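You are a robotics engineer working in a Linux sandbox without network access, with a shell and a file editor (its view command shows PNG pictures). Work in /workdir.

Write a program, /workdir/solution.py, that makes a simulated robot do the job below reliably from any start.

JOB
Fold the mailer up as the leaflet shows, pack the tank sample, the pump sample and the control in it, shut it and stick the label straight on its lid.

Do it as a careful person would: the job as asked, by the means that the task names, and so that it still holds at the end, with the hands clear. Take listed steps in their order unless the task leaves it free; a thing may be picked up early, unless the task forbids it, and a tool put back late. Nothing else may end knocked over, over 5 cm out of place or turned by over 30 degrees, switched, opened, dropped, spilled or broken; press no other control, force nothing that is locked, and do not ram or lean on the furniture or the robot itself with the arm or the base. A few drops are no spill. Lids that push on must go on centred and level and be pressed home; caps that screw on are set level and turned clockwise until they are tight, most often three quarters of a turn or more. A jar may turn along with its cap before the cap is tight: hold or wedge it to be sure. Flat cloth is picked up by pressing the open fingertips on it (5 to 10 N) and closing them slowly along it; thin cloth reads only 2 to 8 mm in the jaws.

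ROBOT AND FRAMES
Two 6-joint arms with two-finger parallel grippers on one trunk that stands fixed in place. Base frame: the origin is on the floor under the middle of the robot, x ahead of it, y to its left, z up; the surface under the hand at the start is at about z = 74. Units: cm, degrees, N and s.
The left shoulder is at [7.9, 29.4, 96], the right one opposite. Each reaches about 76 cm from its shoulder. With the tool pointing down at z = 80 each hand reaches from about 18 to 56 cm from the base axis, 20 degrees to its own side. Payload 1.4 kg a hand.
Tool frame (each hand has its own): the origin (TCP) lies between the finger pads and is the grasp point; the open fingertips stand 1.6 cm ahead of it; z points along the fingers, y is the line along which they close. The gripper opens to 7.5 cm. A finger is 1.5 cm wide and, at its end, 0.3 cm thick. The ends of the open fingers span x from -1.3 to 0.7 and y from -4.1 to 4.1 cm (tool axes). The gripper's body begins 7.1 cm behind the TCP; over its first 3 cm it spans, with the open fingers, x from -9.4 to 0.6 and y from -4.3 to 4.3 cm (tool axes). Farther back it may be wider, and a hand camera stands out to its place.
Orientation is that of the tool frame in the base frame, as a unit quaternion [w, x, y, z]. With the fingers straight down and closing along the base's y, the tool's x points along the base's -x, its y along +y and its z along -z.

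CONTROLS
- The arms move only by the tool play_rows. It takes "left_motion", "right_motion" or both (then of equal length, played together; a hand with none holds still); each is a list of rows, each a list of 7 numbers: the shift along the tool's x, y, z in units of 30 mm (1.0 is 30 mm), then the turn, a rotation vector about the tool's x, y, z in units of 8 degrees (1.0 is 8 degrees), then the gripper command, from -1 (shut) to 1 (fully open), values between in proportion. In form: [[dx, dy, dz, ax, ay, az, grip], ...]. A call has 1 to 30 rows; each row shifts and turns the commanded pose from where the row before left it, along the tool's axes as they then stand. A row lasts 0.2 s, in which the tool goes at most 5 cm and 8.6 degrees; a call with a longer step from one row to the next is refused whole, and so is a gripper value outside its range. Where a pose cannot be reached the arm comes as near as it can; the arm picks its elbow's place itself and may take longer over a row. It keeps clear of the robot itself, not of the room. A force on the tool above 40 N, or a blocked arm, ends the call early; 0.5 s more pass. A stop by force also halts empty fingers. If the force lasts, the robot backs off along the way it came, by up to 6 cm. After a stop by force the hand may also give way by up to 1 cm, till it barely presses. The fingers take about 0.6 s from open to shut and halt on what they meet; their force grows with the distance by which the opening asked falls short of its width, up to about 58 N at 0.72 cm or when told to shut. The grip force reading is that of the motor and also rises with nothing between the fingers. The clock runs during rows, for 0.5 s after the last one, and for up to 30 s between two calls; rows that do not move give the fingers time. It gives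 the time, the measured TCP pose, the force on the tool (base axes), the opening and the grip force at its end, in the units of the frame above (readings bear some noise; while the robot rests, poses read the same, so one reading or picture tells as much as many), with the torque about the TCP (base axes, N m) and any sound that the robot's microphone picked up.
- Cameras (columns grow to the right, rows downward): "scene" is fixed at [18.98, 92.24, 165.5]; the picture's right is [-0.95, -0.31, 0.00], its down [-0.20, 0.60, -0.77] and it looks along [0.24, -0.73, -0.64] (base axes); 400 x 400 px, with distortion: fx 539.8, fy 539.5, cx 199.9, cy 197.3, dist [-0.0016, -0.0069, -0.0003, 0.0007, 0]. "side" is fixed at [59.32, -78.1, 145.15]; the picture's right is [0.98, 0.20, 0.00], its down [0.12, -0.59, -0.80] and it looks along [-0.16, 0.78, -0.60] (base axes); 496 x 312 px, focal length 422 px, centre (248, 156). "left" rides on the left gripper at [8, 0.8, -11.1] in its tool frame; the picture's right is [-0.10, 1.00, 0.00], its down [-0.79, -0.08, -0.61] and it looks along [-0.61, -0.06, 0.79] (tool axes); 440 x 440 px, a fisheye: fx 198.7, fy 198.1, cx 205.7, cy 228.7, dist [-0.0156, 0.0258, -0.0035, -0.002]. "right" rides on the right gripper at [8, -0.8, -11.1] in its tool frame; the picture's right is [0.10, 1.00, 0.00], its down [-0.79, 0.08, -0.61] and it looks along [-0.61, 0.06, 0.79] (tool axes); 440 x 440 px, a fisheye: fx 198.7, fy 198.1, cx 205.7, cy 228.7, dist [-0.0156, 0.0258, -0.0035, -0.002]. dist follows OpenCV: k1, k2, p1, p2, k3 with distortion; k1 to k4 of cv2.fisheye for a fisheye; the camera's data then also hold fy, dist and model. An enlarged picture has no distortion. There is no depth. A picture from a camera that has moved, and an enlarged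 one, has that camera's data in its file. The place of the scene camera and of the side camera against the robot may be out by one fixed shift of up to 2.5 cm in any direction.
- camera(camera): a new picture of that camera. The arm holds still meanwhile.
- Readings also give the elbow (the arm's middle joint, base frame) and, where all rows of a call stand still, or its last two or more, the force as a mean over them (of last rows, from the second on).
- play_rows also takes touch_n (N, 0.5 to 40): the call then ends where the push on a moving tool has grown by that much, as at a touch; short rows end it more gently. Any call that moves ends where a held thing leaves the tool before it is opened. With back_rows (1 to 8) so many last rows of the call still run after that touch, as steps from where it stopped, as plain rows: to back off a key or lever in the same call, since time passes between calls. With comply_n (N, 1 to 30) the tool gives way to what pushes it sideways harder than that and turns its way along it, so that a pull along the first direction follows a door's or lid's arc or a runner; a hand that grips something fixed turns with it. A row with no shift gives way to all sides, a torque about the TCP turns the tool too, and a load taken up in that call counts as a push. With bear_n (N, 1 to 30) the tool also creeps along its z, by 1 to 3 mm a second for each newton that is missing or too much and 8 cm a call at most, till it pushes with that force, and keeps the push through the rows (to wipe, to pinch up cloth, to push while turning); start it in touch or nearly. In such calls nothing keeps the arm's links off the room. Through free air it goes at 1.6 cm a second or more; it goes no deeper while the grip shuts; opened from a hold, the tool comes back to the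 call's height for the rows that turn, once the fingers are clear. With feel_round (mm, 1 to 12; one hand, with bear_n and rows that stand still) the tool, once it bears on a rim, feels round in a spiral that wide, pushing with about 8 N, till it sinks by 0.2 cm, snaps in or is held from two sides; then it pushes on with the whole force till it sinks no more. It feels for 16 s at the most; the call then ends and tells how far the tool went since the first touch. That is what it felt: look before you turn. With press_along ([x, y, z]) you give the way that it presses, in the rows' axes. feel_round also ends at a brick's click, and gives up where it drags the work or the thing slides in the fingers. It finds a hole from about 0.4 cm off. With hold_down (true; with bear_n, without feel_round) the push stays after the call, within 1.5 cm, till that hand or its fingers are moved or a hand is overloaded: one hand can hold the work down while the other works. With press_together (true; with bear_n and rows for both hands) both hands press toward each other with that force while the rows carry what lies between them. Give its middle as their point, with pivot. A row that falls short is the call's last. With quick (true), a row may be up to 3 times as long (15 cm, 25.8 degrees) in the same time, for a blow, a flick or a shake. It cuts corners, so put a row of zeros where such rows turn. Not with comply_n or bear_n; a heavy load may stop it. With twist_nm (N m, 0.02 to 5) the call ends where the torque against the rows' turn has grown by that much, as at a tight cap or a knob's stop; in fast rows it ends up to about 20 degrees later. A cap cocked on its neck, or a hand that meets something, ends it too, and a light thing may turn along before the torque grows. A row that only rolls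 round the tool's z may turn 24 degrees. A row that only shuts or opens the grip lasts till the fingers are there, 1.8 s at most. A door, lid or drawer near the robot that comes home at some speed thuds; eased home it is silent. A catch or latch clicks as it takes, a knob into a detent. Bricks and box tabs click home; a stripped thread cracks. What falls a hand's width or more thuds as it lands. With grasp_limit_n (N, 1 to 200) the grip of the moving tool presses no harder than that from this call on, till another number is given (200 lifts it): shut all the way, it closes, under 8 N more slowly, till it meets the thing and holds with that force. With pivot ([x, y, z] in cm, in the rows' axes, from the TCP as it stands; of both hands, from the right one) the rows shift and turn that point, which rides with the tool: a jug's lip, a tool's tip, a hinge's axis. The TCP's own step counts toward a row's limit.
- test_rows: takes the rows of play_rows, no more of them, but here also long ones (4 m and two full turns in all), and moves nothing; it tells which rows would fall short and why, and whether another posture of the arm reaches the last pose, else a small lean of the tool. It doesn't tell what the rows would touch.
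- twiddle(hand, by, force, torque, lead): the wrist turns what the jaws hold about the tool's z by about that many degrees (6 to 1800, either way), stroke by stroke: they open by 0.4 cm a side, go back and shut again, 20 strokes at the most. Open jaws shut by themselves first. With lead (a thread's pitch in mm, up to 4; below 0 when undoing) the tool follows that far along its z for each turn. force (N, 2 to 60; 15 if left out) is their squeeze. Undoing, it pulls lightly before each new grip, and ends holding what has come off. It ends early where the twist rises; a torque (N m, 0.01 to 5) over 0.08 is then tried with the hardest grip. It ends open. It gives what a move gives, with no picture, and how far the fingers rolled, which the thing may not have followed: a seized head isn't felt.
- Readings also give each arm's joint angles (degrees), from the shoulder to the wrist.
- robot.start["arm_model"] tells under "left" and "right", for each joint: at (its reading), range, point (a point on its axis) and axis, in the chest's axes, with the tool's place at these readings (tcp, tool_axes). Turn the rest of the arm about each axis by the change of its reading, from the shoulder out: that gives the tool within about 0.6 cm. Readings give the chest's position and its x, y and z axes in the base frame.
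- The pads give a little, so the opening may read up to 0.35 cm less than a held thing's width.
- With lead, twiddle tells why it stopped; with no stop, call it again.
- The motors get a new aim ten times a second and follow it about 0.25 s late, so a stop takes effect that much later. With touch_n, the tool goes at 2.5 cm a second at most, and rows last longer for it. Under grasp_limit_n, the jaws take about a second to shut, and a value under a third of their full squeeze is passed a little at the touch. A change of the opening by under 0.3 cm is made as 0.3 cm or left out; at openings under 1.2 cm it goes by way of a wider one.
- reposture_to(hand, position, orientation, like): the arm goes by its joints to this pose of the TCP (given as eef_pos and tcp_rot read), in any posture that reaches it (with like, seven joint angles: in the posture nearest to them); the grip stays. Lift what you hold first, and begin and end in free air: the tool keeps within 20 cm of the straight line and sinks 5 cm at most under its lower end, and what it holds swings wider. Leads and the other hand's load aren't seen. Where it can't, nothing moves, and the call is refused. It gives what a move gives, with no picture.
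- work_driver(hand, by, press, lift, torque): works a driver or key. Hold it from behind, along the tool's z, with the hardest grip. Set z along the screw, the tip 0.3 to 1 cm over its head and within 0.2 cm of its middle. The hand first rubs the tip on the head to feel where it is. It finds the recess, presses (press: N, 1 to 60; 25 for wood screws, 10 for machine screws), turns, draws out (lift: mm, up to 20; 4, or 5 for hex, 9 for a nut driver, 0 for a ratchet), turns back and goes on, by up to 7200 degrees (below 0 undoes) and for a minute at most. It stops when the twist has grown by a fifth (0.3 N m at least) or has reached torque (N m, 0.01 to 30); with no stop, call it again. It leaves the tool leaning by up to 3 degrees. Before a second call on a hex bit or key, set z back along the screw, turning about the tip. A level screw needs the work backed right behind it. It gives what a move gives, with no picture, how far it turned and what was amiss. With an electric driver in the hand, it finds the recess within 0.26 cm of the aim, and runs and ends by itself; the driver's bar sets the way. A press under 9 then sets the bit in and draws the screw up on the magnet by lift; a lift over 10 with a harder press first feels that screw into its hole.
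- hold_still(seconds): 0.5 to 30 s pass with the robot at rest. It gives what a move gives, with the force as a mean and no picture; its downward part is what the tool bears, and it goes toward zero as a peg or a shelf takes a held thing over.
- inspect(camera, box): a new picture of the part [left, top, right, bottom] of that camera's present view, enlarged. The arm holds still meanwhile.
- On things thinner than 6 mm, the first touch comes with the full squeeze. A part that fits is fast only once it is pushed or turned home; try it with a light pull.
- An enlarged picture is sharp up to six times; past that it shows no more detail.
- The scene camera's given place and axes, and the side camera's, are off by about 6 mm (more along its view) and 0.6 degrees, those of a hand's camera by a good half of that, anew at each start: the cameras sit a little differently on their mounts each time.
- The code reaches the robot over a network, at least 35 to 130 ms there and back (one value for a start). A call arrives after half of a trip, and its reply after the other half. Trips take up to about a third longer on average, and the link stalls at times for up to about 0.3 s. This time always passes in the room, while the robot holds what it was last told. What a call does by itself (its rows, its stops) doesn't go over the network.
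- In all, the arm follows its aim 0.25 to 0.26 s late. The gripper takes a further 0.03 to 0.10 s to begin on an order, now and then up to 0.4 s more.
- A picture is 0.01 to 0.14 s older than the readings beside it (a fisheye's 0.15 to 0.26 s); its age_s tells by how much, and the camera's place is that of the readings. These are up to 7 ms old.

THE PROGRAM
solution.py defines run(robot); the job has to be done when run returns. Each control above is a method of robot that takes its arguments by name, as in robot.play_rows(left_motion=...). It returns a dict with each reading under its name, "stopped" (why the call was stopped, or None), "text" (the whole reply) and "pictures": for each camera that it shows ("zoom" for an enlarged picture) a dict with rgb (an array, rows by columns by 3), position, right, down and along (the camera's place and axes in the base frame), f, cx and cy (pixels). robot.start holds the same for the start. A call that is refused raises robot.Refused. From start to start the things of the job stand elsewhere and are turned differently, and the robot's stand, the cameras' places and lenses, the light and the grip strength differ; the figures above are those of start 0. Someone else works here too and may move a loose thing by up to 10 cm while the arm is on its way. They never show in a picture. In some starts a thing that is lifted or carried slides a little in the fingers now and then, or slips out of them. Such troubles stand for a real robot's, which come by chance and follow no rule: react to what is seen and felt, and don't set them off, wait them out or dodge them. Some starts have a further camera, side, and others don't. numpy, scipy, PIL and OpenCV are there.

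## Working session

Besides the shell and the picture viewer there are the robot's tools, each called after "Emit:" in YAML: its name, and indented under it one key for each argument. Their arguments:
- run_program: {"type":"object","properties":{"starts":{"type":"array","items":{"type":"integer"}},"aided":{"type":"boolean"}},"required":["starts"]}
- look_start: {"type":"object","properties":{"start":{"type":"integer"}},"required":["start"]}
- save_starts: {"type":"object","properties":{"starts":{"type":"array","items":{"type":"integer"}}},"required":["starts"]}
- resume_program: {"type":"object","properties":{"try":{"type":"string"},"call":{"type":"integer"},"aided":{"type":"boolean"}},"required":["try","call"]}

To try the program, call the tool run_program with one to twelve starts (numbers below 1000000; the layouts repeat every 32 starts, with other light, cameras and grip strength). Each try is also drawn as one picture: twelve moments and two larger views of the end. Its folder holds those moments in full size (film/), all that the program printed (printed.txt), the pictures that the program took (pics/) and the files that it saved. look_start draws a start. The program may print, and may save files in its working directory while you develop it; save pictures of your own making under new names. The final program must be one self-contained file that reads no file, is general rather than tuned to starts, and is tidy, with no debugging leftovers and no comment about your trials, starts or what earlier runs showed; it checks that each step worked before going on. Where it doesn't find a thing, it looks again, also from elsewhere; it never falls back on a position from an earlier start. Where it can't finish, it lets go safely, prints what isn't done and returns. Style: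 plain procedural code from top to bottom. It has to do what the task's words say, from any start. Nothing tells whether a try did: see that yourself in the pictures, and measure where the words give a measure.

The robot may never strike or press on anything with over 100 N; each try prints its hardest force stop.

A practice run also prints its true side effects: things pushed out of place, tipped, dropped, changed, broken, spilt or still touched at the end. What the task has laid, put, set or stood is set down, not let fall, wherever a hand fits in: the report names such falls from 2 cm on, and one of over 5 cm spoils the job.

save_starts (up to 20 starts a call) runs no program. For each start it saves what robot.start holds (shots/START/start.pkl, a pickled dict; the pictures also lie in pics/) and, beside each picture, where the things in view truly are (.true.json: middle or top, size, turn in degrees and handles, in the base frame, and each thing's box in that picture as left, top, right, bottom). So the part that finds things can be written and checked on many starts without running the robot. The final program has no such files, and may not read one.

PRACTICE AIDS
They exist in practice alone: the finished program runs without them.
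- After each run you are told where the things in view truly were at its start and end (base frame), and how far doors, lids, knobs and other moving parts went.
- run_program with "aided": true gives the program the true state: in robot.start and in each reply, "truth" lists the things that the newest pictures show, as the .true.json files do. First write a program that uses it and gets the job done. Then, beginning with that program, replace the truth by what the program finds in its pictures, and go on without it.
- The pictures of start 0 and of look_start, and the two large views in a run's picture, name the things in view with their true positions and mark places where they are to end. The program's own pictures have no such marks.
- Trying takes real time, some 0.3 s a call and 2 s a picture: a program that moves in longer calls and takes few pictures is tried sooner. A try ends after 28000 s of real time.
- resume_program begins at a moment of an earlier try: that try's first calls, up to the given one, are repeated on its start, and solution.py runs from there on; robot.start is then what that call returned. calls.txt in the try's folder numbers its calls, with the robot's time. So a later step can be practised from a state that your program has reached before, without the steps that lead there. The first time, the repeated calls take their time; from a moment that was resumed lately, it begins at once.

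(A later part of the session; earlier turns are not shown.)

```bash
cd /workdir; cat src/a_core.py; cat src/d_mailer.py
```

```text
"""Fold a roll-end mailer, pack three sample jars in it, shut it and label it."""
import cv2
import numpy as np
from scipy.ndimage import map_coordinates
from scipy.optimize import least_squares
from scipy.spatial.transform import Rotation

HANDS = ('left', 'right')
SIDE = {'left': 1, 'right': -1}
OTHER = {'left': 'right', 'right': 'left'}
TABLE = 74.0
UP = np.array([0.0, 0.0, 1.0])
JOINTS = [0, 1, 3, 4, 5, 6]
STIFFNESS = np.array([80, 80, 80, 17, 12, 12])
OPEN, SHUT = 7.5, 0.08

# All that the program knows: readings, commanded poses, calibration and the mailer's state.
K = {}


class Trouble(Exception):
    """A step that cannot be finished."""


# ---------------------------------------------------------------- geometry

def vec(*v):
    return np.array(v, float)


def unit(v):
    v = np.asarray(v, float)
    return v / np.linalg.norm(v)


def cross(a, b):
    return np.array([a[1] * b[2] - a[2] * b[1], a[2] * b[0] - a[0] * b[2], a[0] * b[1] - a[1] * b[0]])


def turn(v):
    """Rotation matrix of a rotation vector."""
    return cv2.Rodrigues(np.asarray(v, float))[0]


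def spin(axis, degrees):
    return turn(unit(axis) * np.radians(degrees))


def rotvec(R):
    v = vec(R[2, 1] - R[1, 2], R[0, 2] - R[2, 0], R[1, 0] - R[0, 1]) / 2
    s, c = np.linalg.norm(v), (np.trace(R) - 1) / 2
    if c < -0.9:
        return Rotation.from_matrix(R).as_rotvec()
    return v if s < 1e-9 else v * np.arctan2(s, c) / s


def angle_between(A, B):
    return np.degrees(np.linalg.norm(rotvec(A.T @ B)))


def wrap(degrees):
    return (degrees + 180) % 360 - 180


def sin(degrees):
    return np.sin(np.radians(degrees))


def cos(degrees):
    return np.cos(np.radians(degrees))


def tool(fingers, camera_side):
    """Tool axes from the way the fingers point and the side that the hand camera is on."""
    z = unit(fingers)
    x = unit(np.asarray(camera_side, float) - z * np.dot(camera_side, z))
    return np.column_stack([x, cross(z, x), z])


# ---------------------------------------------------------------- arm model

def read_arm(model, chest):
    u, _, v = np.linalg.svd(np.array(model['tool_axes']).T)
    return dict(at=np.radians(model['at'])[JOINTS], range=np.radians(model['range'])[JOINTS],
                point=np.array(model['point'])[JOINTS] + chest, axis=[unit(model['axis'][j]) for j in JOINTS],
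                tcp=np.array(model['tcp']) + chest, axes=u @ v)


def forward(hand, q):
    """Nominal tool pose for joint angles, with each joint's point and axis."""
    arm = K['arm'][hand]
    R, t = np.eye(3), np.zeros(3)
    points, axes = np.empty((6, 3)), np.empty((6, 3))
    for j in range(6):
        p, a = arm['point'][j], arm['axis'][j]
        points[j], axes[j] = R @ p + t, R @ a
        Q = turn(a * (q[j] - arm['at'][j]))
        t = t + R @ (p - Q @ p)
        R = R @ Q
    return R @ arm['tcp'] + t, R @ arm['axes'], points, axes


def inverse(hand, p, R, q):
    """Joint angles for a nominal pose, and by how much (cm) they miss it."""
    limits = K['arm'][hand]['range']
    for _ in range(40):
        a, A, points, axes = forward(hand, q)
        error = np.r_[p - a, 15 * rotvec(R @ A.T)]
        if np.linalg.norm(error) < 0.02:
            break
        J = np.vstack([np.cross(axes, a - points).T, 15 * axes.T])
        step = np.linalg.solve(J.T @ J + 0.3 * np.eye(6), J.T @ error)
        new = np.clip(q + step * min(1, 0.4 / np.abs(step).max()), limits[:, 0], limits[:, 1])
        if np.abs(new - q).max() < 1e-4:
            break
        q = new
    return q, np.linalg.norm(error)


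# An arm's error: joint offsets, shift and turn of its mount, give of the joints under their
# own weight, shift and turn of the hand camera. These are the values to expect and their spread.
ERROR_MEAN = np.r_[np.zeros(6), 0, 0, 0, 0, -0.018, 0, np.radians([0, 0.05, 0.1, 0.3, 0.15, 0]), np.zeros(6)]
ERROR_SPREAD = np.r_[np.radians([0.6, 0.9, 1.2, 4.5, 2.5, 2.5]), 1.2, 0.6, 0.4, 0.006, 0.012, 0.004,
                     np.radians([0.001, 0.05, 0.15, 0.2, 0.2, 0.001]), 0.35, 0.35, 0.4, 0.006, 0.006, 0.006]


def weight_torques(points, axes, p, R):
    masses = ((1.2, (points[1] + points[2]) / 2), (0.9, (points[2] + points[3]) / 2),
              (0.45, (points[3] + points[4]) / 2), (0.4, points[5]), (0.7, p + R @ vec(-4, 0, -10)))
    torques = np.zeros(6)
    for j in range(1, 6):
        arm = sum(m * (c - points[j]) for m, c in masses[j - 1:])
        torques[j] = 0.0981 * (arm[0] * axes[j][1] - arm[1] * axes[j][0])
    return torques


def true_pose(hand, p, R, q, error=None):
    """Where the tool truly is when it reads (p, R) at joint angles q."""
    e = K['error'][hand] if error is None else error
    a, A, points, axes = forward(hand, q)
    b, B, _, _ = forward(hand, q + e[:6] + e[12:18] * weight_torques(points, axes, a, A))
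    mount, foot = turn(e[9:12]), K['arm'][hand]['point'][0]
    return foot + e[6:9] + mount @ (b + p - a - foot), mount @ B @ A.T @ R


def reading_for(hand, p, R, q):
    """The reading at which the tool truly is at (p, R), with its joint angles and their miss."""
    a, A, _, _ = forward(hand, q)
    for _ in range(4):
        b, B = true_pose(hand, a, A, q)
        if np.linalg.norm(p - b) + 0.25 * angle_between(B, R) < 0.03:
            return a, A, q, 0.0
        a, A = a + p - b, R @ B.T @ A
        q, miss = inverse(hand, a, A, q)
    return a, A, q, miss


def reading(hand):
    r = K['last']
    w, x, y, z = r[hand + '_tcp_rot']
    return (np.array(r[hand + '_eef_pos'], float), Rotation.from_quat([x, y, z, w]).as_matrix(),
            np.radians(r[hand + '_joint angles'])[JOINTS])


def where(hand):
    return true_pose(hand, *reading(hand))


def width(hand):
    return K['last'][hand + '_width']


def posture(hand, p, R):
    """Joint angles at which the tool truly is at a pose, and by how much they miss it."""
    foot = K['arm'][hand]['point'][0]
    start = np.radians([-SIDE[hand] * np.degrees(np.arctan2(p[1] - foot[1], p[0] - foot[0])), 35, 100, 30, 90, 0])
    return reading_for(hand, p, R, start)[2:]


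def slack(hand, p, R):
    """Degrees that the joints have left at a pose; below 0 if it is out of reach."""
    q, miss = posture(hand, p, R)
    if miss > 0.1:
        return -10 * miss
    limits = K['arm'][hand]['range']
    room = np.degrees(np.minimum(q - limits[:, 0], limits[:, 1] - q))
    return (room - [0, 0, 12, 0, 8, 0]).min()


# ---------------------------------------------------------------- moving

def call(name, **arguments):
    reply = getattr(K['robot'], name)(**arguments)
    if 't' in reply:
        K['last'] = {key: value for key, value in reply.items() if key != 'pictures'}
    return reply


def begin(robot):
    start = robot.start
    K.clear()
    K.update(robot=robot, last=start, command={}, goal={}, push={}, trim={}, folds={}, contact={hand: vec(0, 0, 1.6) for hand in HANDS}, opening={hand: OPEN for hand in HANDS},
             arm={hand: read_arm(start['arm_model'][hand], np.array(start['chest position'])) for hand in HANDS},
             error={hand: ERROR_MEAN.copy() for hand in HANDS},
             pose=None, lie=0, lies={}, sights=[], tips={}, mount={}, fixed={})
    for hand in HANDS:
        resume_from_reading(hand)


def resume_from_reading(hand):
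    K['command'][hand] = reading(hand)
    K['goal'][hand] = where(hand)
    K['push'][hand], K['trim'][hand] = np.zeros(6), np.zeros(3)


def give(hand, q, push):
    """The shift and turn by which the soft arm has to be sent beyond a pose to push there with a force and a moment."""
    p, R, points, axes = forward(hand, q)
    bend = (np.cross(axes, p + R @ K['contact'][hand] - points) @ push[:3] / 100 + axes @ push[3:]) / STIFFNESS
    return np.r_[bend @ np.cross(axes, p - points), bend @ axes]


def play(paths, speed=4.0, turning=8.0, rest=0, push=None, **options):
    """Move hands together through equally many true poses (p, R, opening or None); speeds are per row.

    A hand's push (N) is built up on the way to the first pose and stays. Returns whether all rows ran as asked."""
    hands = list(paths)
    rows, marks = {hand: [] for hand in hands}, {hand: [] for hand in hands}
    goal, command, opening = dict(K['goal']), dict(K['command']), dict(K['opening'])
    pushed = dict(K['push'])
    push = dict(pushed, **{hand: np.r_[force, np.zeros(6)][:6] for hand, force in (push or {}).items()})

    def add_row(hand, p, R, force):
        a, A, q = command[hand]
        b, B, q, _ = reading_for(hand, p + K['trim'][hand], R, q)
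        beyond = give(hand, q, force)
        shift, twist = A.T @ (b + beyond[:3] - a), np.degrees(rotvec(A.T @ turn(beyond[3:]) @ B))
        part = min(1, 4.95 / max(np.linalg.norm(shift), 1e-6), 8.55 / max(np.linalg.norm(twist), 1e-6))
        command[hand] = a + A @ shift * part, A @ turn(np.radians(twist) * part), q
        grip = float(np.clip(opening[hand] / OPEN * 2 - 1, -1, 1))
        rows[hand].append([*(shift * part / 3).tolist(), *(twist * part / 8).tolist(), grip])
        marks[hand].append((command[hand], (p, R), opening[hand], force))

    for stops in zip(*paths.values()):
        count = 1
        for hand, (p, R, _) in zip(hands, stops):
            count = max(count, np.linalg.norm(p - goal[hand][0]) / speed, angle_between(goal[hand][1], R) / turning,
                        np.linalg.norm(push[hand] - pushed[hand]) / 5)
        count = int(np.ceil(count - 1e-6))
        for hand, (p, R, wide) in zip(hands, stops):
            a, A = goal[hand]
            opening[hand] = opening[hand] if wide is None else wide
            for f in np.arange(1, count + 1) / count:
                K['trim'][hand] = K['trim'][hand] * np.exp(-np.linalg.norm(p - a) / count / 8)
                add_row(hand, a + (p - a) * f, A @ turn(rotvec(A.T @ R) * f), pushed[hand] + (push[hand] - pushed[hand]) * f)
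            goal[hand], pushed[hand] = (p, R), push[hand]
    for hand in hands:
        rows[hand] += [[0.0] * 6 + rows[hand][-1][6:]] * rest
        marks[hand] += marks[hand][-1:] * rest
    total = len(rows[hands[0]])
    for first in range(0, total, 30):
        reply = call('play_rows', **{hand + '_motion': rows[hand][first:first + 30] for hand in hands}, **options)
        cut = bool(reply['stopped']) or 'out of reach' in reply['text']
        for hand in hands:
            K['command'][hand], K['goal'][hand], K['opening'][hand], K['push'][hand] = marks[hand][min(first + 30, total) - 1]
            if cut or 'bear_n' in options:
                resume_from_reading(hand)
        if cut:
            return False
    return True


def follow(hand, stops, push=None, **options):
    return play({hand: stops}, push=None if push is None else {hand: push}, **options)


def move(hand, p, R=None, opening=None, **options):
    return follow(hand, [(p, K['goal'][hand][1] if R is None else R, opening)], **options)


def shift(hand, by, **options):
    return move(hand, K['goal'][hand][0] + by, **options)


def set_jaws(hand, opening, rest=2, **options):
    return move(hand, K['goal'][hand][0], None, opening, rest=rest, **options)


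def by_joints(hand, stop):
    """Stops that lead to a stop with all joints turning evenly."""
    a, (b, _) = K['command'][hand][2], posture(hand, *stop[:2])
    postures = np.linspace(a, b, int(np.abs(b - a).max() / 0.15) + 2)[1:-1]
    return [(*true_pose(hand, *forward(hand, q)[:2], q), stop[2]) for q in postures] + [stop]


def settle(hand):
    """Take out what the joints' friction has left between a free hand and its goal, for the moves nearby."""
    miss = K['goal'][hand][0] - where(hand)[0]
    if np.linalg.norm(miss) < 0.8:
        K['trim'][hand] = K['trim'][hand] + miss


def lag(hand):
    """The shift and turn from where a hand is to its goal."""
    (p, R), (a, A) = K['goal'][hand], where(hand)
    return np.r_[p - a, rotvec(R @ A.T)]


def needed_push(hand, most):
    """The push that would bring a loaded hand to its goal, up to a force."""
    soft = np.column_stack([give(hand, K['command'][hand][2], load) for load in np.eye(6)])
    scale = vec(1, 1, 1, 0.05, 0.05, 0.05)
    A = soft * scale / scale[:, None]
    push = K['push'][hand] + scale * np.linalg.solve(A.T @ A + 1e-4 * np.eye(6), A.T @ (lag(hand) / scale))
    return push * min(1, most / np.linalg.norm(push[:3]))


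# ---------------------------------------------------------------- the mailer's panels

def both_sides(half):
    return half + [(-x, y) for x, y in half[::-1]]


# Each panel on the flat blank: what it hangs on, a point of its crease, the way outward from it, and its outline.
PANELS = {'base': (None, (0, 0), (0, 0), both_sides([(8.79, -5.15), (8.79, 5.15)])),
          'front': ('base', (0, -5.15), (0, -1), both_sides([(8.5, -10.87), (8.5, -5.15)])),
          'back': ('base', (0, 5.15), (0, 1), both_sides([(8.5, 5.15), (8.5, 10.95)])),
          'lid': ('back', (0, 10.95), (0, 1), both_sides([(7.7, 10.95), (7.7, 20.9)])),
          'tuck': ('lid', (0, 20.9), (0, 1), both_sides([(7.27, 20.9), (7.27, 23.7), (7.1, 24.55), (6.62, 25.28),
                                                         (5.9, 25.76), (5.07, 25.93)]))}
for side_name, s_ in (('right', 1), ('left', -1)):
    for name_, parent_, hinge_, outline_ in (
            ('front ear', 'front', (8.48, -8), [(8.48, -10.7), (10.67, -10.53), (13.2, -9.07), (13.2, -5.78), (8.48, -5.45)]),
            ('back ear', 'back', (8.48, 8), [(8.48, 5.45), (13.2, 5.78), (13.2, 9.07), (10.67, 10.53), (8.48, 10.7)]),
            ('outer', 'base', (8.79, 0), [(8.79, -5.25), (14.6, -5.25), (14.6, 5.25), (8.79, 5.25)]),
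            ('top', side_name + ' outer', (14.6, 0), [(14.6, -4.9), (15.24, -4.85), (15.24, 4.85), (14.6, 4.9)]),
            ('inner', side_name + ' top', (15.24, 0), [(15.24, -4.82), (20.88, -4.53), (20.88, 4.53), (15.24, 4.82)]),
            ('wing', 'lid', (7.64, 16), [(7.64, 11.2), (8.9, 11.45), (9.95, 12.1), (11.0, 13.1), (11.9, 14.25),
                                         (12.6, 15.35), (12.6, 18.41), (7.64, 20.25)])):
        PANELS[side_name + ' ' + name_] = (parent_, (s_ * hinge_[0], hinge_[1]), (s_, 0), [(s_ * x, y) for x, y in outline_][::s_])
ACROSS = {'right': 1, 'left': -1}
SPRING = 20


def panel_frame(name, folds=None, base=None):
    """Origin and axes that take a point of the flat blank (z from the card's middle) to where it is on a panel."""
    parent, hinge, outward, _ = PANELS[name]
    if parent is None:
        origin, axes = frame_of(K['pose']) if base is None else base
        return origin + axes[:, 2] * CARD / 2, axes
    origin, axes = panel_frame(parent, folds, base)
    angle = folds[name] if folds and name in folds else K['folds'].get(name, 0.0)
    fold, hinge = spin((outward[1], -outward[0], 0), angle), vec(*hinge, 0)
    return origin + axes @ (hinge - fold @ hinge), axes @ fold


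def on_panel(name, x, y, z=0.0, folds=None, base=None):
    origin, axes = panel_frame(name, folds, base)
    return origin + axes @ vec(x, y, z)


def place(x, y, z):
    """A point given in the mailer's frame."""
    origin, axes = frame_of(K['pose'])
    return origin + axes @ vec(x, y, z)


def way(x, y, z):
    """A direction given in the mailer's frame."""
    return frame_of(K['pose'])[1] @ vec(x, y, z)


def tip_at(point, R, opening=SHUT, finger=0, depth=1.6):
    """The stop at which a fingertip (finger 1 or -1 by its side along the tool's y, 0 for the middle) is at a point."""
    return point - R @ vec(0, finger * opening / 2, depth), R, opening
```

```bash
cd /workdir; cat src/e_fold.py; cat dev.py
```

```text
# ---------------------------------------------------------------- folding

def pry_front_wall(hand):
    """One fingertip pins the base, the other one takes the wall's edge and lifts it by rocking the hand."""
    start, x = K['folds'].get('front', 0.0), 3.5 * ACROSS[hand]
    inset = min(2.0, 7.1 - 5.72 * cos(start))
    pin = place(x, inset - 5.15, CARD)

    def rocked(degrees):
        return tool(way(0, -sin(degrees - 2.3), -cos(degrees - 2.3)), way(ACROSS[hand], 0, 0))

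    def edge(fold):
        return vec(inset + 5.72 * cos(fold), 5.72 * sin(fold))

    def bearing(fold):
        return np.degrees(np.arctan2(*edge(fold)[::-1]))

    finger = 1 if rocked(0)[:, 1] @ way(0, 1, 0) > 0 else -1
    follow(hand, [tip_at(pin + 5 * UP, rocked(0), OPEN, finger), tip_at(pin + 1.5 * UP, rocked(0), OPEN, finger)])
    follow(hand, [tip_at(pin + 0.7 * UP, rocked(0), OPEN, finger)], speed=0.4)
    settle(hand)
    K['contact'][hand] = vec(0, finger * (1.5 if start < 4 else 3.5), 1.6)
    follow(hand, [tip_at(pin, rocked(0), OPEN, finger)] * 2, speed=0.4, push=-16 * UP)
    follow(hand, [(*tip_at(pin, rocked(0), edge(start)[0], finger)[:2], 0)], grasp_limit_n=12, rest=1)
    K['contact'][hand] = vec(0, finger * 3.3, 1.6)
    stops = []
    for fold in np.linspace(start, start + (24 if start < 4 else 46), 7)[1:]:
        rock = bearing(fold) - bearing(start)
        stops.append((*tip_at(pin, rocked(rock), edge(fold) @ vec(cos(rock), sin(rock)), finger)[:2], 0))
    sh('shut',hand,finger)
    follow(hand, stops, push=-26 * UP, turning=4)
    sh('rocked',hand,finger);angles()
    follow(hand, [tip_at(pin, rocked(rock), width(hand), finger)], push=-3 * UP, grasp_limit_n=200)
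    follow(hand, [tip_at(pin + 0.3 * UP, rocked(rock), OPEN, finger), tip_at(pin + 8 * UP, rocked(rock / 2), OPEN, finger)], push=0)
    K['contact'][hand] = vec(0, 0, 1.6)


def wall_grip(hand, x, fold, lean=0.0, opening=0, height=4.0, base=None):
    """The stop at which a hand holds the front wall from above, leaning outward."""
    origin, axes = panel_frame('front', {'front': fold}, base)
    side = ACROSS[hand]
    return origin + axes @ vec(x, -5.15 - height, 0), axes @ tool((-side * sin(lean), cos(lean), 0), (side, 0, 0)), opening


def leaning(hand, outward, forward=0.0, camera=(0, -1, 0)):
    """Tool axes with the hand leaning out to its own side and the fingers pointing toward the lid by so many degrees."""
    return tool(way(-ACROSS[hand] * np.tan(np.radians(outward)), np.tan(np.radians(forward)), -1), way(*camera))


def hold_down(hand, x, y, R, force=18):
    spot = place(x, y, CARD)
    follow(hand, [tip_at(spot + 8 * UP, R), tip_at(spot + UP, R)])
    follow(hand, [tip_at(spot, R)], speed=0.5)
    shift(hand, 0, push=-force * UP)


def let_up(hand, height=9):
    shift(hand, 0.3 * UP, push=0)
    shift(hand, height * UP)


def take_wall(hand, x, lean, fold):
    """Take the front wall by its faces, from above."""
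    p, R, _ = wall_grip(hand, x, fold, lean, height=3.6)
    up = panel_frame('front', {'front': fold})[1] @ vec(0, -1, 0)
    follow(hand, [(p + 4.5 * up + 5 * UP, R, 3.5), (p + 4.5 * up, R, 3.5)])
    follow(hand, [(p + 0.5 * up, R, 3.5)], speed=1.5)
    settle(hand)
    follow(hand, [(p, R, 3.5), (p, R, 0)], rest=2)
    K['held'] = (x, lean)


def holding(hand, base, fold):
    """The stop at which the hand on the front wall has the mailer's base at a frame."""
    return wall_grip(hand, K['held'][0], fold, K['held'][1], 0, 3.6, base)


def aloft(pose, height, roll, pitch=0.0):
    """The base's frame when it is lifted, rolled left side up and pitched about its front crease."""
    origin, axes = frame_of(pose)
    rolled = axes @ spin((0, 1, 0), roll)
    pitched = rolled @ spin((1, 0, 0), pitch)
    return origin + height * UP + (rolled - pitched) @ vec(0, -5.15, 0), pitched


def back_grip(fold, base, opening=0, out=0.0):
    """The stop at which the left hand has the back wall's corner between its fingers, from the side."""
    origin, axes = panel_frame('back', {'back': fold}, base)
    R = axes @ tool((cos(28), -sin(28), 0), (0, -1, 0))
    return origin + axes @ vec(-9.2, 10, 0) - out * R[:, 2], R, opening


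def side_tool(hand, lean, tilt=21.0, base=None):
    """Tool axes with the jaws closing across the mailer, the hand leaning out to its own side and toward the front."""
    axes = frame_of(K['pose'])[1] if base is None else base[1]
    return axes @ tool((-ACROSS[hand] * sin(lean) * cos(tilt), sin(tilt), -cos(lean) * cos(tilt)), (0, -1, 0))


def ear_stop(hand, wall, fold, gap=0.0):
    """The stop at which a shut fingertip touches an ear from outside at a fold."""
    name, toward = f'{hand} {wall} ear', 1 if wall == 'back' else -1
    origin, axes = panel_frame(name, {name: fold})
    R = side_tool(hand, 45, np.interp(fold, (30, 120), (10, 28) if wall == 'back' else (30, 8)))
    point = origin + axes @ vec(ACROSS[hand] * 12.0, toward * 7.4, -CARD / 2 - 0.6 * abs(axes[:, 2] @ R[:, 0]) - 0.2 - gap)
    return tip_at(point, R)


def rolled(hand, degrees):
    """The base's frame with the hand's side lifted. The other side rests on its wall, or on the ends of its ears."""
    origin, axes = frame_of(K['pose'])
    reach = 8.94 if K['folds'].get(OTHER[hand] + ' outer', 0) > 45 else 13.5
    edge, lifted = vec(-reach * ACROSS[hand], 0, 0), axes @ spin((0, -ACROSS[hand], 0), degrees)
    return origin + (axes - lifted) @ edge, lifted


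def side_stop(hand, roll, outer, over, a, b, lean=None, opening=None, gap=0.0):
    """The stop at which the fingertips lie on the inner and the outer side wall, a and b from the strip between them."""
    side, base = ACROSS[hand], rolled(hand, roll)
    folds = {hand + ' outer': outer, hand + ' top': over / 2, hand + ' inner': over / 2}
    upper = on_panel(hand + ' inner', side * (15.24 + a), 0, -CARD / 2 - gap, folds, base)
    chord = (upper - on_panel(hand + ' outer', side * (14.6 - b), 0, -CARD / 2, folds, base)) @ base[1]
    lean = np.degrees(np.arctan2(chord[2], -side * chord[0])) if lean is None else lean
    R = side_tool(hand, lean, np.interp(over, (20, 110), (21, 33)), base)
    finger = 1 if R[:, 1] @ base[1] @ vec(-side * cos(lean), 0, sin(lean)) > 0 else -1
    return tip_at(upper, R, np.linalg.norm(chord) if opening is None else opening, finger)


def ears_stop(hand, back, ear, rocked, gap=0.0):
    """The stop at which one finger's slanted edge lies on the back ear's top edge, the other one rocked up over the front ear."""
    side, name = ACROSS[hand], hand + ' back ear'
    point = on_panel(name, side * 11.98, 9.77, 0, {'back': back, name: ear})
    R = frame_of(K['pose'])[1] @ spin((1, 0, 0), -rocked) @ tool((-side * sin(40), 0.04, -cos(40)), (-side, 0, 0))
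    return point + gap * UP - R @ vec(-1.42, 1.8 * np.sign(R[:, 1] @ way(0, 1, 0)), 0.63), R, 3.3


def crease_stop(wall, fold, R, x=1.0):
    """The stop at which a shut fingertip lies on the outside of the front or the back wall."""
    return tip_at(on_panel(wall, x, 9.7 if wall == 'back' else -9.7, -0.35, {wall: fold}), R)


def press_crease(hand, wall, R, x=1.0):
    """Press a wall that lies well over the base right down, so that it stands when it has sprung back."""
    inward = way(0, 1 if wall == 'front' else -1, 0)
    for fold, force, slant in ((140, 10, 35), (147, 18, 27), (157, 23, 18)):
        follow(hand, [crease_stop(wall, fold, R, x)], speed=0.6, push=force * (sin(slant) * inward - cos(slant) * UP), rest=3)
        look(hand);sh('press',hand);angles()
    miss = frame_of(K['pose'])[1].T @ (where(hand)[0] - crease_stop(wall, 160, R, x)[0])
    follow(hand, [crease_stop(wall, 140, R, x)], speed=1, push=2 * inward - 3 * UP)
    return miss


def pin_side(hand):
    """Hold the mailer to the table with both open fingers on the hand's flat side wall."""
    side = ACROSS[hand]
    R, spot = tool(way(-side * sin(22), 0, -cos(22)), way(side, 0, 0)), place(side * 16.2, 0, CARD)
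    follow(hand, by_joints(hand, tip_at(spot + 9 * UP + way(side * 3, 0, 0), R, 7)) + [tip_at(spot + UP, R, 7)])
    follow(hand, [tip_at(spot, R, 7)], speed=0.5)
    shift(hand, 0, push=-22 * UP)


def ear_grip(hand, back, ear, opening=0, out=0.0):
    """The stop at which a hand has its side's back ear between its fingers."""
    side, name = ACROSS[hand], hand + ' back ear'
    origin, axes = panel_frame(name, {'back': back, name: ear})
    R = axes @ tool((-side * cos(52), -sin(52), 0), (0, 1, 0))
    return origin + axes @ vec(side * 11.0, 9.5, 0) - out * R[:, 2], R, opening
# development helpers: loads the src files into this namespace
import glob,pickle,time,json,os
for _f in sorted(glob.glob('/workdir/src/*.py')): exec(compile(open(_f).read(),_f,'exec'))
np.set_printoptions(precision=2,suppress=True,linewidth=180)
TRUTH={};N=[0]
_call=call
def call(name,**a):
    r=_call(name,**a);N[0]+=1
    for t in r.get('truth',[]) or []: TRUTH[t['name']]=dict(t,n=N[0])
    if 'text' in r and name not in('camera','inspect'):
        ex=[l for l in r['text'].split('\n') if not (l.split(':')[0] in ('t','chest position','chest axes') or l.startswith(('left_','right_')) or 'joints allow' in l)]
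        if ex: print('   !',N[0],' | '.join(ex)[:260])
    return r
def save(name):
    pickle.dump(({k:v for k,v in K.items() if k!='robot'},TRUTH,N[0]),open('/workdir/st/%s.pkl'%name,'wb'));print('saved',name,'at call',N[0])
def load(robot,name):
    k,t,n=pickle.load(open('/workdir/st/%s.pkl'%name,'rb'));K.clear();K.update(k);K['robot']=robot;K.setdefault('folds',{});K.setdefault('trim',{h:np.zeros(3) for h in HANDS});K.setdefault('contact',{h:vec(0,0,1.6) for h in HANDS});K.setdefault('push',{h:np.zeros(3) for h in HANDS});K['push']={h:np.r_[v,np.zeros(3)][:6] for h,v in K['push'].items()};TRUTH.update(t);N[0]=n
def truth_pose():
    t=TRUTH['mailer'];return vec(*t['centre'][:2],t['yaw'])
def angles():
    t=TRUTH['mailer'];last=max(x['n'] for x in TRUTH.values())
    print('   T#%d'%N[0],t['centre'],t['yaw'],t['tilt'],' '.join('%s%s=%.0f'%('' if x['n']==last else '~',x['name'][7:].replace('right ','R').replace('left ','L').replace(' wall','').replace(' ',''),x['now']) for x in TRUTH.values() if 'now' in x and abs(x['now'])>0.9))
def show(tag,h,tip=(0,0,1.6)):
    p,R=where(h);g,G=K['goal'][h];o,M=frame_of(K['pose'])
    print('#%d %s %s t=%.0f tip=%s lag=%s/%.1f F=%s w=%.2f'%(N[0],tag,h,K['last']['t'],M.T@(p+R@vec(*tip)-o),M.T@(p-g),angle_between(R,G),M.T@K['last'][h+'_wrist_force'],width(h)))
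def loadpic(f):
    f=f.replace('.png','').replace('.json',''); c=json.load(open(f+'.json'))
    c['rgb']=cv2.imread(f+'.png')[:,:,::-1].copy(); return c
def zoom(c,P,size):
    k=K['fixviews'][c]; u=project(k,np.asarray(P,float))[0]; s=size/2*k['f'][0]/np.linalg.norm(P-k['p']);H,W=k['rgb'].shape[:2]
    return call('inspect',camera=c,box=[int(max(0,u[0]-s)),int(max(0,u[1]-s)),int(min(W,u[0]+s)),int(min(H,u[1]+s))])['pictures']['zoom']
def tsync(c='scene',size=45):
    """pose from the truth (dev only), through a zoom of a fixed camera"""
    zoom(c,place(0,3,4),size)
    K['pose']=truth_pose()+K['toff'];angles()
def tip(h,f=0):
    p,R=where(h);o,M=frame_of(K['pose']);return M.T@(p+R@vec(0,f*width(h)/2,1.6)-o)
def sh(t,h,f=0):
    p,R=where(h);g,G=K['goal'][h];o,M=frame_of(K['pose'])
    print('#%d %s %s tip=%s lag=%s/%.1f F=%s w=%.2f/%.0fN'%(N[0],t,h[0],tip(h,f),M.T@(p-g),angle_between(R,G),np.round(M.T@K['last'][h+'_wrist_force']),width(h),K['last'][h+'_gripper_force']))

TN={'front':'front wall','back':'back wall','lid':'lid','tuck':'tuck flap'}
for _s in ('left','right'):
    TN.update({_s+' front ear':_s+' front ear',_s+' back ear':_s+' back ear',_s+' outer':_s+' outer wall',_s+' top':_s+' wall top',_s+' inner':_s+' inner wall',_s+' wing':_s+' lid wing'})
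def tfold():
    for k,v in TN.items():
        if 'mailer '+v in TRUTH: K['folds'][k]=TRUTH['mailer '+v]['now']
def ts(show=True):
    """pose and folds from the newest truth"""
    t=TRUTH['mailer'];K['pose']=truth_pose()+K['toff'];tfold()
    if show: angles()
_tsync=tsync
def tsync(c='scene',size=45):
    _tsync(c,size);tfold()
# gripper as points in the tool frame
def _hull(V,n=7):
    V=np.array(V,float);out=[V]
    for i in range(len(V)):
        for j in range(i): out.append(V[i]+(V[j]-V[i])*np.linspace(0,1,2+int(np.linalg.norm(V[j]-V[i])/0.6))[1:-1,None])
    return np.vstack(out)
_F=np.vstack([_hull([(0.65,0,1.6),(-0.55,0,1.6),(0.65,0.2,1.6),(-0.55,0.2,1.6),(0.65,0.73,-1.25),(0.65,0,-1.25),(-3,0,-1.25),(-3,0.4,-1.25)]),
    _hull([(0.65,0.73,-1.25),(0.65,0,-1.25),(-3,0,-1.25),(-3,0.4,-1.25),(0.7,2.6,-5.6),(0.7,0,-7),(0.7,2.6,-7),(-8,0,-7),(-8,1.0,-7)])])
_B=_hull([(x,y,z) for x in(-9.4,0.6) for y in(-4.4,4.4) for z in(-7.1,-10)])
_W=np.array([(-4.4+3.2*cos(a),3.2*sin(a),z) for a in range(0,360,20) for z in np.arange(-10,-25,-0.8)])
_C=np.vstack([vec(8,0,-11.4)+1.5*np.array([unit(v) for v in np.random.default_rng(0).normal(size=(60,3))]),_hull([(8,0,-11.4),(-1.5,0,-14.5)])])
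def grip_points(stop):
    p,R,w=stop
    return {k:p+v@R.T for k,v in dict(fp=_F+(0,w/2,0),fm=(_F+(0,w/2,0))*(1,-1,1),body=_B,wrist=_W,cam=_C).items()}
def clear(stop,folds=None,base=None,limit=0.6):
    """which parts come nearer than limit to which panels"""
    out=[]
    for k,P in grip_points(stop).items():
        d=P[:,2].min()-TABLE
        if d<limit: out.append('%s-table %.1f'%(k,d))
        for n in PANELS:
            o,M=panel_frame(n,folds,base);Q=(P-o)@M;poly=np.array(PANELS[n][3],float)
            e=np.roll(poly,-1,0)-poly;nn=np.column_stack([e[:,1],-e[:,0]])/np.linalg.norm(e,axis=1)[:,None]
            if ((poly.mean(0)-poly)*nn).sum(1).max()>0: nn=-nn
            d2=(Q[:,:2]@nn.T-(poly*nn).sum(1)).max(1);dz=np.abs(Q[:,2])-0.15
            d=np.hypot(np.maximum(d2,0),np.maximum(dz,0)).min()
            if d<limit: out.append('%s-%s %.1f'%(k,n,d))
    return out
def tryrows(paths):
    """test_rows on stops; returns the text"""
    a={}
    for h,st in paths.items():
        p,R,q=K['command'][h];rows=[]
        for s in st:
            b,B,q,_=reading_for(h,s[0],s[1],q)
            rows.append([*(R.T@(b-p)/3).tolist(),*(np.degrees(rotvec(R.T@B))/8).tolist(),float((s[2] if s[2] is not None else 7.5)/7.5*2-1)]);p,R=b,B
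        a[h+'_motion']=rows
    try: return _call('test_rows',**a)['text']
    except K['robot'].Refused as e: return 'refused '+str(e)
def arm_points(h,p,R,w=1.0):
    """sample points of the arm (nominal), with part index"""
    foot=K['arm'][h]['point'][0]
    q0=np.radians([-SIDE[h]*np.degrees(np.arctan2(p[1]-foot[1],p[0]-foot[0])),35,100,30,90,0])
    a,A,q,miss=reading_for(h,p,R,q0);_,_,P,X=forward(h,q)
    L=lambda u,v,n:u+(v-u)*np.linspace(0,1,n)[:,None]
    T=lambda *v:a+A@vec(*v)
    parts=[L(P[2],P[3],8),L(P[3],P[4],3),L(P[4],P[5],3),L(T(-4.4,0,-13),T(-4.4,0,-10),2),
      np.array([T(x,y,-8.6) for x in(-8,-4.4,-0.8) for y in(-3,0,3)]),np.array([T(-1.2,s*(w/2+0.7),-4) for s in(1,-1)]+[T(-4.5,s*(w/2+0.4),-5) for s in(1,-1)]),
      np.array([T(0,s*w/2,0.6) for s in(1,-1)]),L(T(8,0.8*SIDE[h],-11.3),T(2,0,-13),3)]
    return np.vstack(parts),np.concatenate([[i]*len(x) for i,x in enumerate(parts)]),miss,q
_RAD=np.array([4.2,2.9,4.5,4.6,0,0,0,0.7])
def apart(a,b):
    """(planner's margin, true gap between the grippers) for a left and a right stop"""
    A,ia,_,_=arm_points('left',*a[:2]);B,ib,_,_=arm_points('right',*b[:2])
    from scipy.spatial import cKDTree
    P=np.vstack(list(grip_points(a).values()));Q=np.vstack(list(grip_points(b).values()))
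    return round((np.linalg.norm(A[:,None]-B[None],axis=2)-_RAD[ia][:,None]-_RAD[ib][None]).min(),1),round(cKDTree(P).query(Q)[0].min(),1)
def trunk(h,s):
    P,i,_,_=arm_points(h,*s[:2]);return round((np.linalg.norm(np.maximum(np.abs(P-vec(0,0,74))-vec(17.7,70,11),0),axis=1)-_RAD[i])[i>=1].min(),1)
def joints(h,s): return np.round(np.degrees(arm_points(h,*s[:2])[3]))

def st(t='',pic=True,size=44,c='scene',at=None):
    if pic: zoom(c,place(0,2,6) if at is None else at,size)
    angles()
    print('   ',t,*['%s lag=%s/%.1f w=%.2f push=%s'%(h[0],np.round(-lag(h)[:3],1),np.degrees(np.linalg.norm(lag(h)[3:])),width(h),np.round(K['push'][h],1)) for h in HANDS if np.abs(K['push'][h]).max()>0 or np.linalg.norm(lag(h)[:3])>0.4 or width(h)<7])
def lerp(a,b,n): return [tuple(np.array(a)+(np.array(b)-np.array(a))*k/n) for k in range(1,n+1)]
np.set_printoptions(precision=2,suppress=True,linewidth=180,formatter={'float':lambda x:'%g'%round(x+0.0,2)})
def armclear(h,s,folds=None,base=None):
    """least distance from the forearm's and wrist's axes to the panels"""
    P,i,_,_=arm_points(h,*s[:2]);P=P[i<=2];best=(99,'')
    for n in PANELS:
        o,M=panel_frame(n,folds,base);Q=(P-o)@M;poly=np.array(PANELS[n][3],float)
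        d=np.hypot(np.linalg.norm(np.maximum(np.maximum(poly.min(0)-Q[:,:2],Q[:,:2]-poly.max(0)),0),axis=1),Q[:,2]).min()
        best=min(best,(round(float(d),1),n))
    return best
def stepB(y=0):
    f0=K['folds']['front']
    take_wall('right',5,20,f0+8)
    def both(x,y,yaw,tau,f,b,roll,H,w=0,out=0):
        base=aloft(vec(x,y,yaw),H,roll,f-tau);return holding('right',base,f),back_grip(b,base,w,out)
    def go(steps,**o):
        S=[both(*s) for s in steps];ok=play({'right':[s[0] for s in S],'left':[s[1] for s in S]},**o);assert ok
    F=(38,y,-62,68,68,0,25,5.5)
    assert follow('right',[both(*K['pose'],68,68,0,r,13*sin(r))[0] for r in (0,8,16,25)]+[both(*F)[0]],speed=2,turning=5,rest=1)
    settle('right');shift('right',0);K['pose']=vec(40,y,-80);st('rolled')
    a=both(*F,5,7)[1]
    assert follow('left',[(a[0]+10*UP,a[1],5),a])
    go([(*F,5,0)],speed=2)
    go([(*F,0,0)],rest=2);st('clamped',False)
    assert width('left')>0.1
    P1=(39,y,-75,95,139,12,14,4);P2=(41,y,-90,85,85,55,6,1.4);P3=(41,y,-90,80,80,76,0,0)
    go(lerp(F,P1,6),speed=2,turning=6,rest=1);st('p1',False)
    go(lerp(P1,P2,4)+lerp(P2,P3,2),speed=2,turning=6,rest=1);st('p3',False)
    p,R,_=both(*P3)[0]
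    follow('right',[(p,R,3),(p-6*R[:,2],R,3),(p-12*R[:,2]+vec(0,-10,3),R,3)])
    base=lambda x:frame_of(vec(x,y,-90))
    assert follow('left',[back_grip(b,base(x)) for b,x in((100,42),(120,43),(132,44),(142,44))],push=-5*UP,turning=6,rest=1);st('over',False)
    assert follow('left',[back_grip(b,base(x)) for b,x in((120,43),(100,42),(77,41))],push=0,turning=6,rest=1)
    follow('left',[back_grip(77,base(41),4),back_grip(77,base(41),4,9)]);st('done')
def sweep(hand):
    for wall in('back','front'):
        p,R,w=ear_stop(hand,wall,0,1.3)
        assert follow(hand,[(p-6*R[:,2]+5*UP,R,w),(p-5*R[:,2],R,w),(p,R,w)],speed=2.5)
        for f0,f1 in((0,70),(70,135)):
            nm='%s %s ear'%(hand,wall);n=panel_frame(nm,{nm:f1})[1][:,2]
            assert follow(hand,[ear_stop(hand,wall,f) for f in np.linspace(f0,f1,5)[1:]],speed=1,rest=1,push=n*(1+f1/80));st(str(f1),False) if f1>100 else 0
        assert follow(hand,[ear_stop(hand,wall,f) for f in (115,95,75,55)],speed=1,push=0)
        p,R,w=ear_stop(hand,wall,55,1);follow(hand,[(p-5*R[:,2],R,w)]);st('free',False)
def raise_side(h,hold):
    o=OTHER[h]
    def go(steps,**k): assert play({h:[side_stop(h,*s) for s in steps],o:[hold(rolled(h,s[0])) for s in steps]},**k)
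    p,R,w=side_stop(h,15,0,0,7.5,0,65,SHUT,1.6)
    follow(h,[(p+7*UP,R,w)])
    follow(o,[hold(rolled(h,r)) for r in(5,10,15)],push=-1*UP,turning=5)
    A=(15,0,0,3.2,0,65,SHUT,2.0);B=(12,20,15,3.2,0,62,SHUT,0.2);C=(4,55,15,3.3,0,55,SHUT,0.2);D=(0,70,15,3.5,0,55,SHUT,0.2);E=(0,90,25,3.5,0,55,SHUT,0.2)
    follow(h,[(p,R,w),side_stop(h,*A)],speed=2)
    go(lerp(A,B,2)+lerp(B,C,3)+[D],speed=1.5)
    shift(o,0,push=-12*UP)
    follow(h,[side_stop(h,*s) for s in lerp(D,E,3)],speed=1,push=3*way(-ACROSS[h],0,0),rest=1);look(h);st('raised',False)
    follow(h,[side_stop(h,0,t,10,3.5,0,55,SHUT,0.2) for t in(75,60,45,35)],speed=1.5,push=0);look(h);st('rest',False)
def roll_over(h,start=45):
    s=ACROSS[h]
    follow(h,[side_stop(h,0,t,10,4,0,55,5,0.2) for t in np.linspace(start,88,5)],speed=1.5,push=2*way(-s,0,0))
    for v0,v1,L0,L1 in((10,50,55,52),(50,90,52,45)):
        follow(h,[side_stop(h,0,90,v,4,0,L,5.4,0.1) for v,L in lerp((v0,L0),(v1,L1),3)],speed=1,push=5*way(-s*cos(v1),0,-sin(v1)),rest=1);look(h);st(str(v1),False)
    for v0,v1 in((90,125),(125,155),(155,180)):
        follow(h,[side_stop(h,0,90,v,4,3.8) for v, in lerp((v0,),(v1,),3)],speed=1,turning=4,push=-(3+4*sin(v1))*UP,rest=1);look(h);st(str(v1),False)
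def front_press(h,o):
    R=leaning(h,25,10,(0,-1,0));s=ACROSS[h]
    follow(h,[tip_at(place(s,-10.5,9),R)])
    hold_down(o,-6*s,3.5,leaning(o,35))
    follow(h,[tip_at(place(s,-10.5,7),R),tip_at(place(s,-10.5,3),R),tip_at(place(s,-7,3.5),R)],speed=2)
    for a,b in ((80,110),(120,135)):
        follow(h,[crease_stop('front',t,R,s) for t in np.linspace(a,b,5)],speed=1,push=4*way(0,sin(b),cos(b)))
    print('depth',press_crease(h,'front',R,s));look(h);ts()
    follow(h,[crease_stop('front',t,R,s) for t in np.linspace(130,88,5)]+[tip_at(place(s,-6.5,9),R)],speed=1.5,push=0);look(h);ts()
    let_up(o)
def stepB(y=0):
    take_wall('right',5,20,90)
    def both(x,y,yaw,f,b,roll,H,w=0,out=0):
        base=aloft(vec(x,y,yaw),H,roll,0);return holding('right',base,f),back_grip(b,base,w,out)
    def go(steps,**o):
        S=[both(*s) for s in steps];ok=play({'right':[s[0] for s in S],'left':[s[1] for s in S]},**o);assert ok
    F=(38,y,-62,90,0,25,5.5);P2=(40,y,-86,90,52,6,1.4);P3=(41,y,-90,90,76,0,0)
    follow('left',[(K['goal']['left'][0]+vec(0,15,6),K['goal']['left'][1],5)])
    assert follow('right',[both(*F[:4],0,0,0)[0]],speed=2,turning=5,rest=1);look('right');st('slid',False)
    assert follow('right',[both(*F[:4],0,r,13*sin(r))[0] for r in (8,16,25)],speed=2,turning=5,rest=1)
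    settle('right');shift('right',0);K['pose']=vec(40,y,-80);st('rolled')
    a=both(*F,5,7)[1]
    assert follow('left',by_joints('left',(a[0]+10*UP,a[1],5))+[a])
    go([(*F,5,0)],speed=2)
    go([(*F,0,0)],rest=2);st('clamped',False)
    assert width('left')>0.1
    go(lerp(F,P2,5)+lerp(P2,P3,2),speed=2,turning=6,rest=1);st('p3',False)
    p,R,_=both(*P3)[0];K['pose']=vec(41,y,-90);base=frame_of(K['pose'])
    follow('right',[(p,R,3),(p-6*R[:,2],R,3),(p-6*R[:,2]+way(9,0,2),R,3)])
    assert follow('left',[back_grip(b,base) for b in(85,97)],push=-5*UP,turning=6,rest=1);st('upright',True);ts(False);save('forked')
def back_press(h,o):
    s=ACROSS[h];b=K['folds']['back'];base=frame_of(K['pose'])
    assert follow(h,[ear_grip(h,b,0,4,7)]);assert follow(h,[ear_grip(h,b,0,4,0.5)],speed=2);settle(h)
    follow(h,[ear_grip(h,b,0,4),ear_grip(h,b,0)],rest=2);st('pinched',False)
    p,R,_=K['goal'][o]+(0,)
    follow(o,[(p,R,4)],push=0);follow(o,[(p-9*R[:,2],R,4)])
    K['contact'][h]=vec(2.1,0,1.7);F=lambda f,a:f*way(0,-sin(a),-cos(a))
    for (a,b_),f in (((115,-10),F(3,0)),((135,-28),F(9,15)),((147,-52),F(18,15)),((160,-74),F(26,12))):
        follow(h,[ear_grip(h,a,b_)],push=f,turning=5,speed=1,rest=3);look(h);st(str(a),False)
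    follow(h,[ear_grip(h,140,-35)],push=F(4,0),turning=5,speed=1)
    follow(h,[ear_grip(h,115,0),ear_grip(h,92,15)],push=0,turning=5,speed=1);look(h);st('back',False)
    follow(h,[ear_grip(h,92,15,4),ear_grip(h,92,15,4,8)]);K['contact'][h]=vec(0,0,1.6);tsync()
```

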